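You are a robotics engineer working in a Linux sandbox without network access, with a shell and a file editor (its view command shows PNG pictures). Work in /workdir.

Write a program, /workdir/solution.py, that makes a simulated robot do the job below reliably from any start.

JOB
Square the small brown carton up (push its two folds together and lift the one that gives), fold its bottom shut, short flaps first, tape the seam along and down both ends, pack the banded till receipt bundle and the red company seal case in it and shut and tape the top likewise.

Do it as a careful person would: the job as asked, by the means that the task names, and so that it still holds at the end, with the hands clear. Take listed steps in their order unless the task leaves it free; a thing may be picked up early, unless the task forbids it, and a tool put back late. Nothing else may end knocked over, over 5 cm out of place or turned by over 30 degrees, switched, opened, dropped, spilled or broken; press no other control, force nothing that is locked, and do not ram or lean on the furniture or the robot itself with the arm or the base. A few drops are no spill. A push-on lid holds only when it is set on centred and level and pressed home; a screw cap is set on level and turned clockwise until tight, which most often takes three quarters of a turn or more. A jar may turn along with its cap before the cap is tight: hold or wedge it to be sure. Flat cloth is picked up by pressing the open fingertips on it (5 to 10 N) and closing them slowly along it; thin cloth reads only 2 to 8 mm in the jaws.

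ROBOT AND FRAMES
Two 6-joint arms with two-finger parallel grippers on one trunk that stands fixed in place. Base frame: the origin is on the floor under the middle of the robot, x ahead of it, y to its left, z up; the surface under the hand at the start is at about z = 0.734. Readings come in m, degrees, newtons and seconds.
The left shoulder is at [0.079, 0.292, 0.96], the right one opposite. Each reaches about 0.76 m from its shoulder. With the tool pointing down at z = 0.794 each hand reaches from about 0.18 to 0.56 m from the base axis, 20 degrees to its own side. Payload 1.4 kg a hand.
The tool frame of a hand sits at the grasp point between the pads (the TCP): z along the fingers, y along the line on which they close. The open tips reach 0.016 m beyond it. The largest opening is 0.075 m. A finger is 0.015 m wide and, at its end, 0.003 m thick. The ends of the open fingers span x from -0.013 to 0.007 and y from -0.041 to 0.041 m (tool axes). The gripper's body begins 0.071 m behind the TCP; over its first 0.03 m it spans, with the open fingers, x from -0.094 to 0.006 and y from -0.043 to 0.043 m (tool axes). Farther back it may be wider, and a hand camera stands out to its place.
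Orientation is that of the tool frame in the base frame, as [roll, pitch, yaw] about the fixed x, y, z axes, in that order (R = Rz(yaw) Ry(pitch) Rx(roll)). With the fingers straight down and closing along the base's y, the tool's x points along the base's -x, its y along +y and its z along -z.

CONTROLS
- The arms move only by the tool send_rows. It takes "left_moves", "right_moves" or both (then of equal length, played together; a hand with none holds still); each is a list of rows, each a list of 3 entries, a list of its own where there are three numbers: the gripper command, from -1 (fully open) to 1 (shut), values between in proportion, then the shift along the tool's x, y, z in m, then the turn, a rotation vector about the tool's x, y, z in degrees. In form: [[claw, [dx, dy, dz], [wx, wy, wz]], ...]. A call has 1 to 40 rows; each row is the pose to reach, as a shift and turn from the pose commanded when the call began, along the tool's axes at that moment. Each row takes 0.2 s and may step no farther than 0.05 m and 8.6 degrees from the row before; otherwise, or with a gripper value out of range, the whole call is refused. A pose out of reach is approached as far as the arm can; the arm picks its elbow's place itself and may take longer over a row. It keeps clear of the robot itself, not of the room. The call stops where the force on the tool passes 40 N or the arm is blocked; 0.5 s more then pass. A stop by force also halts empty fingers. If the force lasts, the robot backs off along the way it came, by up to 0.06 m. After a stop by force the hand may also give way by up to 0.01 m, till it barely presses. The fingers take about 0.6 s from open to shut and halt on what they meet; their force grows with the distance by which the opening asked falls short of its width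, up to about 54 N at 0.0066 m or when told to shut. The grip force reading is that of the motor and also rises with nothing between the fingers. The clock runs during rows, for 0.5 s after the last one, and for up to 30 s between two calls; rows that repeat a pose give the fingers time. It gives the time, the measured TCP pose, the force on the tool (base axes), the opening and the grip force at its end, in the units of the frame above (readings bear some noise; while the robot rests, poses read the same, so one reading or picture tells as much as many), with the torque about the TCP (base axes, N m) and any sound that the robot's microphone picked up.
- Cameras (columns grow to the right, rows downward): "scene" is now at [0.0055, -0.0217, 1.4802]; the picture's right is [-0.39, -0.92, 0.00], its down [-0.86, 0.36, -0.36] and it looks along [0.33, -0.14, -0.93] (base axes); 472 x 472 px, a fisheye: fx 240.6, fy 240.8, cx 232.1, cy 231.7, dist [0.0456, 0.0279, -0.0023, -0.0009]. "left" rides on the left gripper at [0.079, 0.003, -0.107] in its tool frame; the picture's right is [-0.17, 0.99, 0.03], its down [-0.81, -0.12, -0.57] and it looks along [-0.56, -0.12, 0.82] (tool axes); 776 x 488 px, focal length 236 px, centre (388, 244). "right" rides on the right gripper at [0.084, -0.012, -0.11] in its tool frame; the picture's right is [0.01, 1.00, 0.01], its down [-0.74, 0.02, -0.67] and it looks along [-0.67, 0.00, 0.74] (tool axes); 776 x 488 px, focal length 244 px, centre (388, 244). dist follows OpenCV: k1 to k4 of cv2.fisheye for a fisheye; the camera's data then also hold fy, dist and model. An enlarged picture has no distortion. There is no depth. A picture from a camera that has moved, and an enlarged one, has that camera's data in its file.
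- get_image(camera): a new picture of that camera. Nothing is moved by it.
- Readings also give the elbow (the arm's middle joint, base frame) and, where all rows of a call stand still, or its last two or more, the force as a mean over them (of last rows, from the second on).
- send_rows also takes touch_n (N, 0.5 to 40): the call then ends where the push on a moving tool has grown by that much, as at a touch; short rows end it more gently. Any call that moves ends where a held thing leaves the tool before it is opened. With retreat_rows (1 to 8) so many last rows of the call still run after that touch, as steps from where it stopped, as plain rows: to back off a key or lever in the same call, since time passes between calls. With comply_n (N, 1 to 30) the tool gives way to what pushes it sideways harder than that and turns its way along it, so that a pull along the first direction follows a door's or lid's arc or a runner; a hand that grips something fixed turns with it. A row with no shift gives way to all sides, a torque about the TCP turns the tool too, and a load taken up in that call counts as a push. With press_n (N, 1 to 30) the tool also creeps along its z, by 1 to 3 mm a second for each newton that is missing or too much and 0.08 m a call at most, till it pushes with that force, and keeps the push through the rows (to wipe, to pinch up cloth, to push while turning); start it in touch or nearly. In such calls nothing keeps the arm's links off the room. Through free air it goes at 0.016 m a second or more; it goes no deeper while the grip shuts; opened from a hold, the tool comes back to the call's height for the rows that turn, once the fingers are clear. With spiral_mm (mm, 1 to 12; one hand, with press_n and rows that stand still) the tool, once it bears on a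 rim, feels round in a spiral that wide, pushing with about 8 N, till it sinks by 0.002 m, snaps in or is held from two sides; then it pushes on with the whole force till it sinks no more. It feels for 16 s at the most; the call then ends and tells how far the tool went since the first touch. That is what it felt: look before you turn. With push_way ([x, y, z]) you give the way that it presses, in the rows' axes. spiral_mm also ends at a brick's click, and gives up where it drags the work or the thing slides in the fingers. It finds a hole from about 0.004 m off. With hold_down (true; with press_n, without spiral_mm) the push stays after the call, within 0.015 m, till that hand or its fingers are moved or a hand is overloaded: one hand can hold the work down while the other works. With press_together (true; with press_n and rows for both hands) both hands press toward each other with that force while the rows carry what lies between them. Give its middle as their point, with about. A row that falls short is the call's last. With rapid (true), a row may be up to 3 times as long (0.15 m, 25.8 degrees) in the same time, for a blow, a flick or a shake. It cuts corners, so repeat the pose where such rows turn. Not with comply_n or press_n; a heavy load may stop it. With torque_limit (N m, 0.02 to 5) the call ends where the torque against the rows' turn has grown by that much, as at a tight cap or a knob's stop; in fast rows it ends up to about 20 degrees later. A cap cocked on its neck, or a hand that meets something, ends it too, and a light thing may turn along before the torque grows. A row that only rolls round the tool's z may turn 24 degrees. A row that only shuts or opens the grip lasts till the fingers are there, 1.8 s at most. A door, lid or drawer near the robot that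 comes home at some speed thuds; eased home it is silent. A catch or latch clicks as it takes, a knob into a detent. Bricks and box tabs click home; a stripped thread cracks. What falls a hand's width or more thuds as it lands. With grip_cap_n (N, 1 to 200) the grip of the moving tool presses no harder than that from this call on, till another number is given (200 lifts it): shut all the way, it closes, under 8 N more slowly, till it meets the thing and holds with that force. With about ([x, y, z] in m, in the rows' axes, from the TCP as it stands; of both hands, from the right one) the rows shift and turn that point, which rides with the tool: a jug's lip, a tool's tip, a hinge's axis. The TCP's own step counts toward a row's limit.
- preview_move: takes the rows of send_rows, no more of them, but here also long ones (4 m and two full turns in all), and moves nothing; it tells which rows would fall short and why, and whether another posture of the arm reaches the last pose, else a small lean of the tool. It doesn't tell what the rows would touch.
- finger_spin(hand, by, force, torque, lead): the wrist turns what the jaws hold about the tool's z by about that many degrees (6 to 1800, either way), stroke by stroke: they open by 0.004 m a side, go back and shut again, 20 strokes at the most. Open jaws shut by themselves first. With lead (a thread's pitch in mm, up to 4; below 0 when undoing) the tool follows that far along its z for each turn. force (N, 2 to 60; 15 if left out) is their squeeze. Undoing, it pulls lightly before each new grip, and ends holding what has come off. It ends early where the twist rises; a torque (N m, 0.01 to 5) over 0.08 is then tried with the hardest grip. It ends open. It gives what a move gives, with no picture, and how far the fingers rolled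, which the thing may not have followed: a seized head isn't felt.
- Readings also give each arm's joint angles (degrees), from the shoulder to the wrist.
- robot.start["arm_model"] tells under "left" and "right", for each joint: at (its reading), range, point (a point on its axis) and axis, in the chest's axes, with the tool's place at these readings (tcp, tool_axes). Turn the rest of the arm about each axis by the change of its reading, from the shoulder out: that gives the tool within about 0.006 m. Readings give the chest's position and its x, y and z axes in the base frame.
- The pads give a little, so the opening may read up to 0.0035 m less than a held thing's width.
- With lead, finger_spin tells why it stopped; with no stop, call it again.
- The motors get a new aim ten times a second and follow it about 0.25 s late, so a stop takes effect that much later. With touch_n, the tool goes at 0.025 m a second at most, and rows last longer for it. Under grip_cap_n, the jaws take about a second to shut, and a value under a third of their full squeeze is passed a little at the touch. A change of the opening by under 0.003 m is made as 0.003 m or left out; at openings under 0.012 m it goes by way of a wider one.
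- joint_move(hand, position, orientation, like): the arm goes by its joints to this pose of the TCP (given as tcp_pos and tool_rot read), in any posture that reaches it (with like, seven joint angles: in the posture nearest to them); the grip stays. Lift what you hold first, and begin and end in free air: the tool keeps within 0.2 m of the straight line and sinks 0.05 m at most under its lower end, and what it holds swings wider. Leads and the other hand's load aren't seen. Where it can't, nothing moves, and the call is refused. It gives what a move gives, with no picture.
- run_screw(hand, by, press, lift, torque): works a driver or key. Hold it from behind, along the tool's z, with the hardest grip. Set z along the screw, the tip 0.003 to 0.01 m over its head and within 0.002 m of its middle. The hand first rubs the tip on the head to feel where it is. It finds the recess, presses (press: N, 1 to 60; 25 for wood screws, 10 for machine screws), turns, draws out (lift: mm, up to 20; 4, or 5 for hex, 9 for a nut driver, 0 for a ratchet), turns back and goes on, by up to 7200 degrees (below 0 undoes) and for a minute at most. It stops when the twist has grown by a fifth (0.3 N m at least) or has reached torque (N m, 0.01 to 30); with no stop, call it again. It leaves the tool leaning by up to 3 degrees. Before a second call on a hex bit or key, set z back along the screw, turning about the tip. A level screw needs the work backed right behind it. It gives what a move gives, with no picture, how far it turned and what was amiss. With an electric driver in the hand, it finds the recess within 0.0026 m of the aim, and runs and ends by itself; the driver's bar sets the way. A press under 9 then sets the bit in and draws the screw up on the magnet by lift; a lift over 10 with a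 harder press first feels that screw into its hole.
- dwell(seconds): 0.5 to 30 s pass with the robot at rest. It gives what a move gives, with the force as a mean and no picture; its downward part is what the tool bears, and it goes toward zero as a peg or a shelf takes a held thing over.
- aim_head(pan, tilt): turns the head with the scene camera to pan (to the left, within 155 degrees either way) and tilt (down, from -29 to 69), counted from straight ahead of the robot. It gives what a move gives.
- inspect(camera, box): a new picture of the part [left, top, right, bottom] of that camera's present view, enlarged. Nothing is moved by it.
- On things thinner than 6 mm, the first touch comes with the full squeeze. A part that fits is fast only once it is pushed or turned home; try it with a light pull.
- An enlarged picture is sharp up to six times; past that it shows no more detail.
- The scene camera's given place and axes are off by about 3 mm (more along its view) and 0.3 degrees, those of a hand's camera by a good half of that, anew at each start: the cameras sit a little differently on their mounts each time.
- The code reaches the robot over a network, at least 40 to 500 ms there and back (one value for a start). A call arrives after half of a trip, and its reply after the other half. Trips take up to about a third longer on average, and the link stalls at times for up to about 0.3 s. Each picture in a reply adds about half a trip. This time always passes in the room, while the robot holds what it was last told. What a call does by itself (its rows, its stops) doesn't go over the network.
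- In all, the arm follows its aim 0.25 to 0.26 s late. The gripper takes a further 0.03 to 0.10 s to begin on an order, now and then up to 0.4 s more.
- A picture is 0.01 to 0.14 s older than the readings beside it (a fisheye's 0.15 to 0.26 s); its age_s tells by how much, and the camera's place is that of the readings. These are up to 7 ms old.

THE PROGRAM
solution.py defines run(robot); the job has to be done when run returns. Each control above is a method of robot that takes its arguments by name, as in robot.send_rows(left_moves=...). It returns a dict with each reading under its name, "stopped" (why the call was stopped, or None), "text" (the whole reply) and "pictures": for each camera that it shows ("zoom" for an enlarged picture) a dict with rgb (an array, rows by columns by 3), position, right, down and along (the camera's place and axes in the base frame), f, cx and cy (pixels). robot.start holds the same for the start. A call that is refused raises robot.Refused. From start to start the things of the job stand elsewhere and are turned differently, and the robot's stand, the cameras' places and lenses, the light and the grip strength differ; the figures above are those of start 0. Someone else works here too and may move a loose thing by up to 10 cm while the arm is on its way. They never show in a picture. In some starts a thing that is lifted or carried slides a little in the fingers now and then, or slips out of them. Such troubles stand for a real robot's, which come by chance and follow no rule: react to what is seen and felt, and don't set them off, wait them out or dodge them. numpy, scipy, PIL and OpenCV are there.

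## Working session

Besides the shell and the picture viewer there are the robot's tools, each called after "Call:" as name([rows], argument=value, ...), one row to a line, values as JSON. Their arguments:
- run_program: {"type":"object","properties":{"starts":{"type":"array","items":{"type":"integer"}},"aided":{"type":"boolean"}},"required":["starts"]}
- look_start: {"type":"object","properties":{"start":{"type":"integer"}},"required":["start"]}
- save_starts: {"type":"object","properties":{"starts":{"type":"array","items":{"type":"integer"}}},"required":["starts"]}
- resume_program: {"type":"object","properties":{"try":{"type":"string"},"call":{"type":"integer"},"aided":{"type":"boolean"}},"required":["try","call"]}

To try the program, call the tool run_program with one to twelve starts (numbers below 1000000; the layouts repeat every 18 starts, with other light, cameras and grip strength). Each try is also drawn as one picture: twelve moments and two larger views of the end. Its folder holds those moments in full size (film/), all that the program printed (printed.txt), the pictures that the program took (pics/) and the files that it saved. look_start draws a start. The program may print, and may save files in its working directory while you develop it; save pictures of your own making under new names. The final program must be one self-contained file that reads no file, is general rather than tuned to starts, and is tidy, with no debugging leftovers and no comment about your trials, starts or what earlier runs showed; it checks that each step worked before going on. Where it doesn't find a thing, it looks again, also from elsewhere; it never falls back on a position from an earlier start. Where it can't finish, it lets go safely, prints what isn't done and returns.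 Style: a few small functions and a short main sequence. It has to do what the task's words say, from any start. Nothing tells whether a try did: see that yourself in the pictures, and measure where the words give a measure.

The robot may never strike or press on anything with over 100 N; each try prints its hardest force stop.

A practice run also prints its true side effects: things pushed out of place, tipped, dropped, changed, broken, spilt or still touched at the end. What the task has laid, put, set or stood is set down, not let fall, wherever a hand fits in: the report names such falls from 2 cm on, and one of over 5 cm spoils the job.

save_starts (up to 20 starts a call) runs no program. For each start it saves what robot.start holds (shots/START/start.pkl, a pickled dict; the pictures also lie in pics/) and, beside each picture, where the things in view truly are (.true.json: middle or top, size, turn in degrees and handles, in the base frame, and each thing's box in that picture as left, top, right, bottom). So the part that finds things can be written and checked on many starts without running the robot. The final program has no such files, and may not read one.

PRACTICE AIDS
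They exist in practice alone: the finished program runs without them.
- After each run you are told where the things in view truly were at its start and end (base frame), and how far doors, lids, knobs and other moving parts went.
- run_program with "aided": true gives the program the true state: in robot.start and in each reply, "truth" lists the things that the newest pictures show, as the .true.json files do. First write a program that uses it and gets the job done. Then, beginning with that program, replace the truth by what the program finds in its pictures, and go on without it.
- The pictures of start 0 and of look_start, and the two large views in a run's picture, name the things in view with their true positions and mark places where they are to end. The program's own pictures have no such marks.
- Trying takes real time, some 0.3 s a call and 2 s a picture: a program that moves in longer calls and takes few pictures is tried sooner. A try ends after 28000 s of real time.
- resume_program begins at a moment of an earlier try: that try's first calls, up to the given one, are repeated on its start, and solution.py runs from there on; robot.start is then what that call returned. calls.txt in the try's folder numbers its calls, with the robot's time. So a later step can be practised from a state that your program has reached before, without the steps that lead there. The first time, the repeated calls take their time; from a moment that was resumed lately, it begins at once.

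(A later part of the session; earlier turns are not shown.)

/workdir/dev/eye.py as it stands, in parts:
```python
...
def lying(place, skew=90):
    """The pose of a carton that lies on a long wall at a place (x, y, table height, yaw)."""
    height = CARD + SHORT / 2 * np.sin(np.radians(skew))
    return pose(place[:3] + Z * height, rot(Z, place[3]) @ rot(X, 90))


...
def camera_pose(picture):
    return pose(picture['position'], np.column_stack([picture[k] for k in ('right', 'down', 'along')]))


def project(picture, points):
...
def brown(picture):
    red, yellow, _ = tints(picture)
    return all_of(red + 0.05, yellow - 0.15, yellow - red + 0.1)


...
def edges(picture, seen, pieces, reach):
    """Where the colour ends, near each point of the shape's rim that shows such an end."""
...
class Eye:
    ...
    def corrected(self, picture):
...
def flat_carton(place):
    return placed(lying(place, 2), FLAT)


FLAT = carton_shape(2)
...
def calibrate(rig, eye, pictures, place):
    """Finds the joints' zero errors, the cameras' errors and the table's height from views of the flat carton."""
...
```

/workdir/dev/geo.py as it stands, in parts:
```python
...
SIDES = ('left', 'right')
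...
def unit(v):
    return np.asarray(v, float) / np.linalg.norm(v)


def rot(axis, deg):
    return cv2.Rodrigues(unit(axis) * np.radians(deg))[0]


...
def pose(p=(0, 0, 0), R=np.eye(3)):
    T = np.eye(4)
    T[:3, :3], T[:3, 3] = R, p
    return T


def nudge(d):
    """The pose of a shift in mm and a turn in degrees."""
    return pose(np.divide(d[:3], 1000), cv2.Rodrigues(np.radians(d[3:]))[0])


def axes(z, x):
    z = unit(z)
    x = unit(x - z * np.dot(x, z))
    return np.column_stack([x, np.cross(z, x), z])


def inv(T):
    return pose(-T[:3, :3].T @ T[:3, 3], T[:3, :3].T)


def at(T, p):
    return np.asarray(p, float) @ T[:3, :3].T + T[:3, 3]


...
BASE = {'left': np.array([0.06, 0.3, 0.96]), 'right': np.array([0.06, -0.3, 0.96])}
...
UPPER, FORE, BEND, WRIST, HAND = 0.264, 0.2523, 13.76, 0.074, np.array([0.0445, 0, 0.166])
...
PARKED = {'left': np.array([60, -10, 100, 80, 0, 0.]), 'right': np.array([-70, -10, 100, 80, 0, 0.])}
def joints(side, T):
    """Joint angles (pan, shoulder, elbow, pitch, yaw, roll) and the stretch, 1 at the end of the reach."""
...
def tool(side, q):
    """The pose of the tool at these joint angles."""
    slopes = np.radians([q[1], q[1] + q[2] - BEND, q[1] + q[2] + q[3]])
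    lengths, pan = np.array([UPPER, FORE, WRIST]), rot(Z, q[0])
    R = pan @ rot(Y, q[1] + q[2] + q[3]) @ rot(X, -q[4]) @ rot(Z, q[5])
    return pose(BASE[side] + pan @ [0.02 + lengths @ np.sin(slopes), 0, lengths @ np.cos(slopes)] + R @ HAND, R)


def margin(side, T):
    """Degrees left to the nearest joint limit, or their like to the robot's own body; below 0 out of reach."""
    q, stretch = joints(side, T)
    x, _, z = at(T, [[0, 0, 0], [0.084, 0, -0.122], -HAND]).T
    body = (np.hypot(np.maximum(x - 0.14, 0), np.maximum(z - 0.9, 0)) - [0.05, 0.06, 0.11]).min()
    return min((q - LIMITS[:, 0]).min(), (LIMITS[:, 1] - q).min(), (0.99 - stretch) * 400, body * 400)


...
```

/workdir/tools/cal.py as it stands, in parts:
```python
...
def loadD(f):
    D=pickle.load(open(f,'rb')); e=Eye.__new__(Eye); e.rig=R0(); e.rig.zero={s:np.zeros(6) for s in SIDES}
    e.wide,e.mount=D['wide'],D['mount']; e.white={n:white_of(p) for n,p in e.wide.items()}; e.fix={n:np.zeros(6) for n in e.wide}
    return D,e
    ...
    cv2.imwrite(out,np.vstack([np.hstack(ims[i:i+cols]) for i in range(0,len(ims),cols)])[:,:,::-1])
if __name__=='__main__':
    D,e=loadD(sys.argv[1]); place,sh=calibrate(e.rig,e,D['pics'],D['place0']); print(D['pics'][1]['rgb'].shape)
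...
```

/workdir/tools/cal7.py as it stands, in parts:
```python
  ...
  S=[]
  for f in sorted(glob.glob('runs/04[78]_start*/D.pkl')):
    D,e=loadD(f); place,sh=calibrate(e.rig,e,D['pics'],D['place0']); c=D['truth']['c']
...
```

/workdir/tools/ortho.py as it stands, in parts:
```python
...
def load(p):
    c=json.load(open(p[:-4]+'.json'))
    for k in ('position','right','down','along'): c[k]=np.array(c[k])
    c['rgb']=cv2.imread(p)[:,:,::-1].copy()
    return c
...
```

View /tmp/m.png

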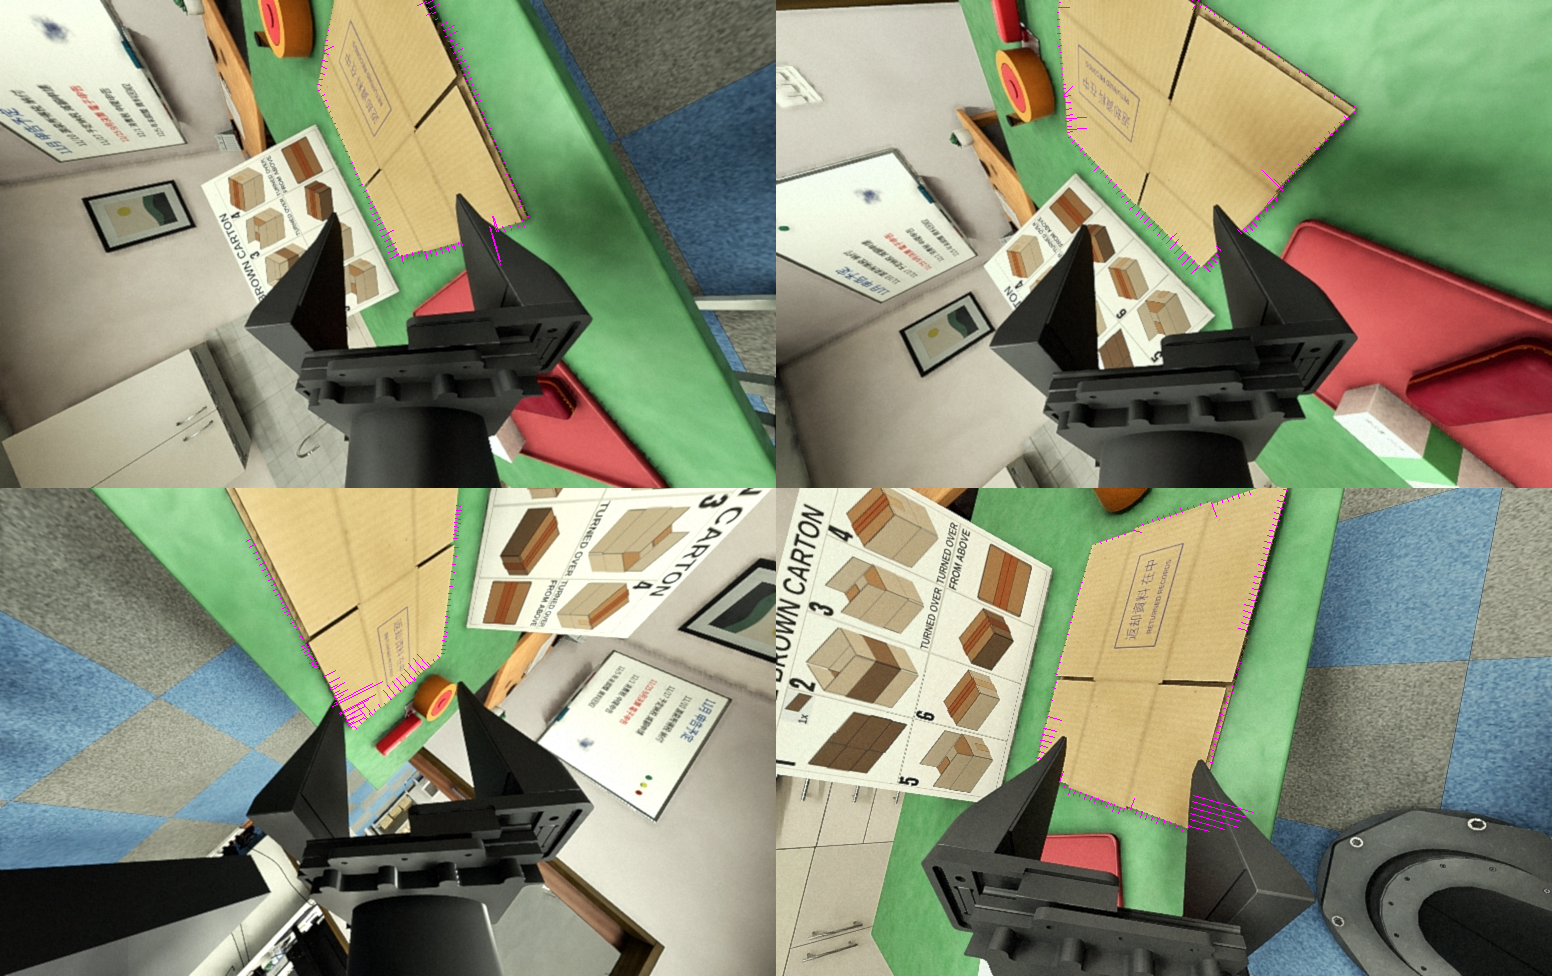

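```bash
cd /workdir && cat > tools/cal8.py <<'E'
import sys,os,time; sys.path+=['tools']
from cal import *
from itertools import combinations
np.set_printoptions(precision=2)
if not os.path.exists('/tmp/S8.pkl'):
  S=[]
  for f in sorted(glob.glob('runs/04[78]_start*/D.pkl')):
    D,e=loadD(f); place,sh=calibrate(e.rig,e,D['pics'],D['place0']); c=D['truth']['c']
    true=np.r_[np.array(c['centre'])+rot(Z,c['yaw'])@X*.075-Z*.002,c['yaw']]; t0=time.time()
    P=D['pics'] if len(D['pics'])<20 else D['pics'][::2]
    V=[e.corrected(p) for p in P]; F=[edges(v,brown(v),flat_carton(place),8) for v in V]; A=[]; prev=dict(PARKED)
    for v,f_ in zip(V,F):
        s=v['name']; q=d=None
        if s in SIDES: q=joints(s,camera_pose(v)@inv(e.mount[s]))[0]; d=v.get('dir',np.sign(q-prev[s])); prev[s]=q
        A.append((s,{k:v[k] for k in ('f','cx','cy')},(f_[0]@np.vstack(FLAT),f_[1],f_[2]),q,d,e.mount.get(s,camera_pose(v))))
    sift=cv2.SIFT_create(1500); K=[sift.detectAndCompute(v['rgb'],None) for v in V]
    rays=[np.array([unit([k.pt[0]-v['cx'],k.pt[1]-v['cy'],v['f']]) for k in ks]) for v,(ks,_) in zip(V,K)]; M=[]
    for i,j in combinations(range(len(V)),2):
        m=[(a.queryIdx,a.trainIdx) for a,b in cv2.BFMatcher().knnMatch(K[i][1],K[j][1],k=2) if a.distance<.7*b.distance]
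        if not m: continue
        a,b=rays[i][[x for x,_ in m]],rays[j][[x for _,x in m]]; t=unit(V[i]['pose'][:3,3]-V[j]['pose'][:3,3])
        r=(np.cross(t,a@V[i]['pose'][:3,:3].T)*(b@V[j]['pose'][:3,:3].T)).sum(1)*240; ok=(abs(r)<4)&(np.linalg.norm(a-b,axis=1)>.02)
        M+=[(i,j,*x,*y) for x,y in zip(a[ok],b[ok])]
    M=np.array(M); print(f,len(M),(M[:,0]==0).sum(),time.time()-t0)
    S.append((true,A,M,np.r_[e.rig.zero['left'],np.zeros(6),e.rig.zero['right'],np.zeros(6)]))
  pickle.dump(S,open('/tmp/S8.pkl','wb'))
S=pickle.load(open('/tmp/S8.pkl','rb'))
names='b1 c2 c3 c4 c5 comx su sv bias b5 b6 half s5 s6 s4'.split(); n=len(names)
sp=np.r_[10,10,10,1,[3]*6,[1.2]*3,[.12]*3,[3]*6,[1.2]*3,[.12]*3,[.001]*24,2,2,4,.25,.25,.25]; m=len(sp); WS=[1]
def one(i,k,x):
    true,A,M,_=S[i]; o=[]; T=lying(true+[*x[:3]/1000,x[3]],2); sc=1+np.array([k[6]/180,0,k[7]/126]); C=[]
    for s,p,(P,N,G),q,d,mount in A:
        if s in SIDES:
            j=SIDES.index(s); y=x[4+12*j:16+12*j]; w=x[28+12*j:40+12*j]; Bs=pose(BASE[s])@nudge(np.r_[w[:5],0])@pose(-BASE[s])
            a=np.radians([q[1],q[1]+q[2]-BEND,q[1:4].sum(),q[4],q[5]]); si,co=np.sin(a),np.cos(a)
            z=y[:6]+[-k[0]*d[0],k[1]*si[0],k[2]*si[1],k[3]*si[2]+k[5]*co[4]*co[2]+k[14]*np.tanh(10*si[2]),k[4]*si[3]*co[2]+k[5]*si[4]*co[2]-k[9]*d[4]+k[12]*np.tanh(10*si[3]*co[2]),-k[10]*d[5]+k[13]*si[4]*si[2]]
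            c=Bs@tool(s,q+z+(q-[0,20,90,40,0,0])*w[6:]/100)@mount@nudge(y[6:])
        else: c=pose(mount[:3,3])@nudge(x[52:])@pose(R=mount[:3,:3])
        C.append(c); o.append((((project(dict(p,pose=c),at(T,P*sc))-k[11]-G)*N).sum(1)+k[8])*WS[0])
    C=np.array(C); a,b=C[M[:,0].astype(int)],C[M[:,1].astype(int)]; t=a[:,:3,3]-b[:,:3,3]; t/=np.linalg.norm(t,axis=1)[:,None]
    h=np.array([1,1,0])*(k[11]-.25)/240
    ra,rb=np.einsum('nij,nj->ni',a[:,:3,:3],M[:,2:5]+h*M[:,4:5]),np.einsum('nij,nj->ni',b[:,:3,:3],M[:,5:]+h*M[:,7:])
    na,nb=np.cross(t,ra),np.cross(t,rb); r=(na*rb).sum(1)/np.sqrt((na**2+nb**2).sum(1))*240
    return np.concatenate(o+[r*3])
def solve(free,ps,k0={}):
    k=np.array([k0.get(a,0.) for a in names]); X_=np.array([np.r_[0,0,0,0,s[-1],np.zeros(30)] for s in S]); s_=sp.copy(); s_[:4]=[ps,ps,ps,max(.3,ps/5)]
    fi=[names.index(f) for f in free]
    for it in range(3):
        Js=[]
        for i in range(len(S)):
            r=one(i,k,X_[i]); Js.append((r,np.array([one(i,k+1e-3*np.eye(n)[j],X_[i])-r for j in fi]+[one(i,k,X_[i]+1e-3*d)-r if d@s_>.01 else r*0 for d in np.eye(m)])*1e3))
        N=len(fi)+m*len(S); dx=np.zeros(N)
        for _ in range(8):
            H=np.diag(np.r_[[.1]*len(fi),np.tile(1/s_**2,len(S))]); g=H@np.r_[k[fi],X_.ravel()]; cost=0; med=[]
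            for i,(r,J) in enumerate(Js):
                idx=np.r_[:len(fi),len(fi)+m*i:len(fi)+m*i+m]; e=r+dx[idx]@J; W=J*.1/(1+e**2); H[np.ix_(idx,idx)]+=W@J.T; g[idx]+=W@r; cost+=.1*np.log1p(e**2).sum(); L=len(S[i][2]); med.append((np.median(abs(e[:-L]))/WS[0],np.median(abs(e[-L:]))/3))
            dx=-np.linalg.solve(H,g)
        k[fi]+=dx[:len(fi)]; X_+=dx[len(fi):].reshape(-1,m)
    print(ps,round(cost),round(((X_/s_)**2).sum()),np.mean(med,0),{f:round(k[names.index(f)],2).item() for f in free}); print('   ',*[x[:3].round(1) for x in X_]); return k,X_
if __name__=='__main__':
    solve(names,.4); k,x=solve(names,10); print(x[:,4:28].round(1))
    for nm,v in (('shift',[4,4,4]+[0]*9),('tilt',[0,0,0,1,1]+[0]*7),('gain',[0]*6+[2]*6)):
        sp[28:52]=np.tile(v,2)+.001; print(nm); k,x=solve(names,.4); print(x[:,28:52][:,sp[28:52]>.01].round(1))
E
time python3 tools/cal8.py
```

```text
runs/047_start0/D.pkl 2099 250 3.563786745071411
runs/047_start12/D.pkl 2337 283 2.7725863456726074
runs/047_start19/D.pkl 2844 237 5.258649826049805
runs/047_start2/D.pkl 1016 114 3.681382179260254
runs/048_start10/D.pkl 2941 152 7.112867832183838
runs/048_start12/D.pkl 2965 258 6.183961629867554
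0.4 2898 313 [0.63 0.41] {'b1': 0.16, 'c2': -0.12, 'c3': 0.29, 'c4': 0.42, 'c5': -0.42, 'comx': 0.1, 'su': -0.03, 'sv': -0.05, 'bias': 0.23, 'b5': 0.08, 'b6': 0.11, 'half': 0.45, 's5': 0.11, 's6': 0.11, 's4': 0.17}
    [-0.8 -1.   0.2] [-2.2  0.8  0.2] [ 0.1 -0.6 -0.2] [-0.8 -0.9 -0.2] [-0.1 -0.1 -0.8] [-1.9  0.7 -0.2]
10 2347 148 [0.55 0.29] {'b1': 0.17, 'c2': 0.19, 'c3': 0.2, 'c4': 0.19, 'c5': -0.08, 'comx': 0.12, 'su': -0.56, 'sv': -0.94, 'bias': -0.07, 'b5': 0.1, 'b6': 0.1, 'half': 0.48, 's5': 0.13, 's6': 0.18, 's4': 0.2}
    [-9.  -6.6  1. ] [-13.4   4.1  -0.7] [-6.  -9.6  0.6] [-9.5 -5.5 -2.1] [-6.8  1.5 -3.4] [-12.3   3.1  -0.9]
[[ 0.  -0.   0.7 -1.  -2.3  1.8  0.2 -0.6 -4.1  0.2 -0.  -0.  -0.7  0.4 -0.   1.4  0.4 -1.   1.4  1.   1.  -0.1 -0.  -0.1]
 [ 0.3  0.4  0.4  2.   0.4  3.2 -1.1  1.5 -1.2  0.   0.1  0.1 -0.5  0.6 -0.   1.9  2.7 -2.7  1.  -0.5  0.8 -0.1 -0.1 -0.1]
 [-1.2  0.6 -1.2 -1.1  0.3  1.2 -0.7 -0.5 -2.1  0.1  0.1  0.1 -1.3  0.2 -0.2  1.1  0.8 -3.9  1.6 -0.6 -1.9 -0.1 -0.  -0.1]
 [-0.1  0.6  0.2 -0.8 -2.3 -0.3 -0.  -0.2 -2.8  0.1 -0.1 -0.1 -0.1  0.3  0.6  0.6 -2.1  0.9  0.8 -0.2  1.  -0.   0.   0. ]
 [ 0.8  1.3 -0.4  1.4 -1.2  0.8 -0.5  0.4  0.7 -0.   0.3  0.2 -0.2  0.5  0.6 -0.8  0.8 -1.9  0.3 -1.2  0.5 -0.1 -0.2 -0.1]
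 [ 0.2  0.9 -0.3  2.3  0.5  3.2 -0.8  0.8 -0.2 -0.   0.1  0.1 -0.7  0.5  0.1  1.9  2.7 -2.6  0.7  0.2  2.9  0.  -0.  -0.1]]
shift
0.4 2320 170 [0.54 0.3 ] {'b1': 0.17, 'c2': 0.19, 'c3': 0.24, 'c4': 0.25, 'c5': -0.11, 'comx': 0.11, 'su': -0.29, 'sv': -0.6, 'bias': -0.03, 'b5': 0.09, 'b6': 0.1, 'half': 0.42, 's5': 0.13, 's6': 0.21, 's4': 0.21}
    [-0.2  0.   0.1] [-0.3  0.   0. ] [-0.  -0.1 -0. ] [-0.2 -0.1 -0. ] [-0.2 -0.  -0. ] [-0.2  0.   0. ]
[[-0.2 -0.9 -2.4  9.5  0.9 -0.6]
 [14.6 -1.8 -2.1 10.7 -2.3  2.7]
 [-6.6  0.6 -0.6  5.6  2.7 -0.5]
 [ 2.8  3.4  0.7  9.   4.3  2.9]
 [ 8.1  2.3  0.3  3.2  0.7  4.4]
 [11.3 -3.1  0.1  9.6 -1.3  1.4]]
tilt
0.4 2446 262 [0.55 0.32] {'b1': 0.16, 'c2': -0.17, 'c3': 0.28, 'c4': 0.28, 'c5': 0.12, 'comx': 0.05, 'su': -0.63, 'sv': 0.23, 'bias': 0.39, 'b5': 0.08, 'b6': 0.1, 'half': 0.49, 's5': 0.08, 's6': 0.1, 's4': 0.18}
    [-0.8 -0.9  0.3] [-2.   1.2  0.9] [ 0.2 -0.5  0. ] [-0.4 -0.8  0.1] [ 0.4  0.1 -0.6] [-1.2  0.5  0.6]
[[ 1.  -1.   0.6 -0.8]
 [ 0.2 -1.4 -0.3 -1.8]
 [ 0.8 -1.   0.1 -0.8]
 [ 0.9 -0.6  0.2 -1.9]
 [ 0.1 -0.6 -0.3 -1.5]
 [-0.1 -1.6 -0.4 -1.8]]
gain
0.4 2406 182 [0.5  0.32] {'b1': 0.18, 'c2': 1.36, 'c3': 0.65, 'c4': -0.2, 'c5': 0.53, 'comx': 0.04, 'su': 0.62, 'sv': 0.22, 'bias': 0.22, 'b5': 0.09, 'b6': 0.11, 'half': 0.34, 's5': 0.09, 's6': 0.39, 's4': 0.19}
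    [-0.3 -0.2 -0.2] [-1.1  0.3 -0.1] [ 0.1 -0.2 -0.1] [-0.6 -0.3 -0.1] [-0.7  0.  -0.1] [-0.8  0.4 -0. ]
[[ 1.3 -1.7 -0.4 -1.1  0.7 -0.3 -0.4 -1.9  1.8  1.3  1.5 -0. ]
 [-0.3 -2.   1.6  0.7  1.3 -0.1  0.4 -1.4  1.1  0.1  2.  -0.1]
 [ 2.3 -3.8 -0.5 -0.3  0.7 -0.6  0.1 -0.5  2.3  1.1  1.1 -0. ]
 [ 1.1 -1.  -0.1 -1.4 -0.2 -0.4 -0.5 -1.7  1.4  0.7  3.7 -0.2]
 [-0.2 -1.8  1.2  0.8  1.  -0.3  0.1 -1.5  0.3 -0.3  1.7 -0.2]
 [-0.3 -2.1  0.9 -0.2  1.7 -0.1 -0.5 -2.5  0.2 -0.6  1.9 -0.1]]/workdir/solution.py:20: RuntimeWarning: invalid value encountered in divide
  return np.asarray(v, float) / np.linalg.norm(v)

real	1m25.721s
user	1m48.083s
sys	0m2.411s
```

```bash
cd /workdir && cat > tools/cal9.py <<'E'
import sys; sys.path+=['tools']
import cal8
from cal8 import *
sp[28:52]=np.tile([5,5,4]+[0]*9,2)+.001
kf,xf=solve(names,10)
rng=np.random.default_rng(0); Q={s:[] for s in SIDES}
for s in SIDES:
    while len(Q[s])<60:
        T=pose(rng.uniform([.33,-.25,.76],[.52,0,.97]),axes([*rng.uniform(-.7,.7,2),-1],rot(Z,rng.uniform(0,360))@X))
        if margin(s,T)>8: Q[s].append(joints(s,T)[0])
def tips(i,k,x):
    o=[]; mount=S[i][1][0][-1]; H=pose(mount[:3,3])@nudge(x[52:])@pose(R=mount[:3,:3])
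    for j,s in enumerate(SIDES):
        for q in Q[s]:
            y=x[4+12*j:16+12*j]; w=x[28+12*j:40+12*j]; a=np.radians([q[1],q[1]+q[2]-BEND,q[1:4].sum(),q[4],q[5]]); si,co=np.sin(a),np.cos(a)
            z=y[:6]+[0,k[1]*si[0],k[2]*si[1],k[3]*si[2]+k[5]*co[4]*co[2]+k[14]*np.tanh(10*si[2]),k[4]*si[3]*co[2]+k[5]*si[4]*co[2]+k[12]*np.tanh(10*si[3]*co[2]),k[13]*si[4]*si[2]]
            o.append(at(inv(lying(S[i][0]+[*x[:3]/1000,x[3]],2)),tool(s,q+z)[:3,3]+w[:3]/1000))
    return np.array(o)*1000
def cmp(k,x):
    d=[np.linalg.norm(tips(i,k,x[i])-tips(i,kf,xf[i]),axis=1) for i in range(len(S))]; print('   rms',np.array([np.sqrt((a**2).mean()) for a in d]),'max',np.array([a.max() for a in d]))
cmp(*solve([],10,dict(half=.5,b1=.17))); cmp(*solve([],10,dict(half=.5)))
for i in range(len(S)): S[i]=(S[i][0],S[i][1],S[i][2][:2],S[i][3])
cmp(*solve([],10,dict(half=.5,b1=.17))); cmp(*solve([],10,dict(half=.5)))
E
time python3 tools/cal9.py
```

```text
10 2305 114 [0.54 0.28] {'b1': 0.17, 'c2': 0.22, 'c3': 0.26, 'c4': 0.19, 'c5': -0.11, 'comx': 0.13, 'su': -0.69, 'sv': -1.01, 'bias': -0.01, 'b5': 0.1, 'b6': 0.1, 'half': 0.45, 's5': 0.14, 's6': 0.2, 's4': 0.21}
    [-5.9  0.8  2.6] [-8.7 -0.1  0.9] [-2.  -2.9  0.3] [-6.8 -1.4 -0.6] [-8.4 -0.  -0.9] [-7.5  0.1  0.4]
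10 2688 138 [0.6  0.37] {}
    [-2.4  0.4  2.9] [-5.2 -0.6  1.5] [ 1.5 -4.6 -1.6] [-3.8 -2.8  1. ] [-6.1 -0.7 -0.9] [-5.7  0.1  0.2]
   rms [1.92 1.66 2.57 2.38 1.72 1.26] max [3.45 4.28 5.8  4.65 3.81 2.48]
10 3012 123 [0.64 0.42] {}
    [-2.7  0.1  0.6] [-5.6 -0.6  0.7] [ 1.  -3.7 -0.9] [-4.3 -2.5 -0.5] [-5.9 -0.9 -0.4] [-4.9 -0.   0.5]
   rms [2.64 2.47 2.66 2.65 1.76 1.51] max [4.91 4.49 6.17 5.07 4.27 3.26]
10 969 87 [0.56 0.4 ] {}
    [-1.5  0.8  1.8] [-2.9 -0.3  1.1] [ 2.3 -3.1  3.3] [-2.1 -2.6  1.3] [-4.5 -0.2  1.2] [-2.6 -0.6  0.1]
   rms [2.28 3.25 4.39 4.09 3.11 3.09] max [4.22 6.82 6.63 7.91 5.08 5.9 ]
10 1068 84 [0.58 0.3 ] {}
    [-2.4  1.1  0.3] [-3.5 -0.2 -0.1] [ 1.9 -2.5  0.9] [-3.  -2.4 -0.1] [-3.7 -0.8  0.5] [-2.2 -1.   0.6]
   rms [2.95 3.79 3.46 3.72 3.5  3.49] max [5.06 7.14 6.02 6.58 7.52 6.9 ]
real	0m22.327s
user	0m25.398s
sys	0m0.164s
```

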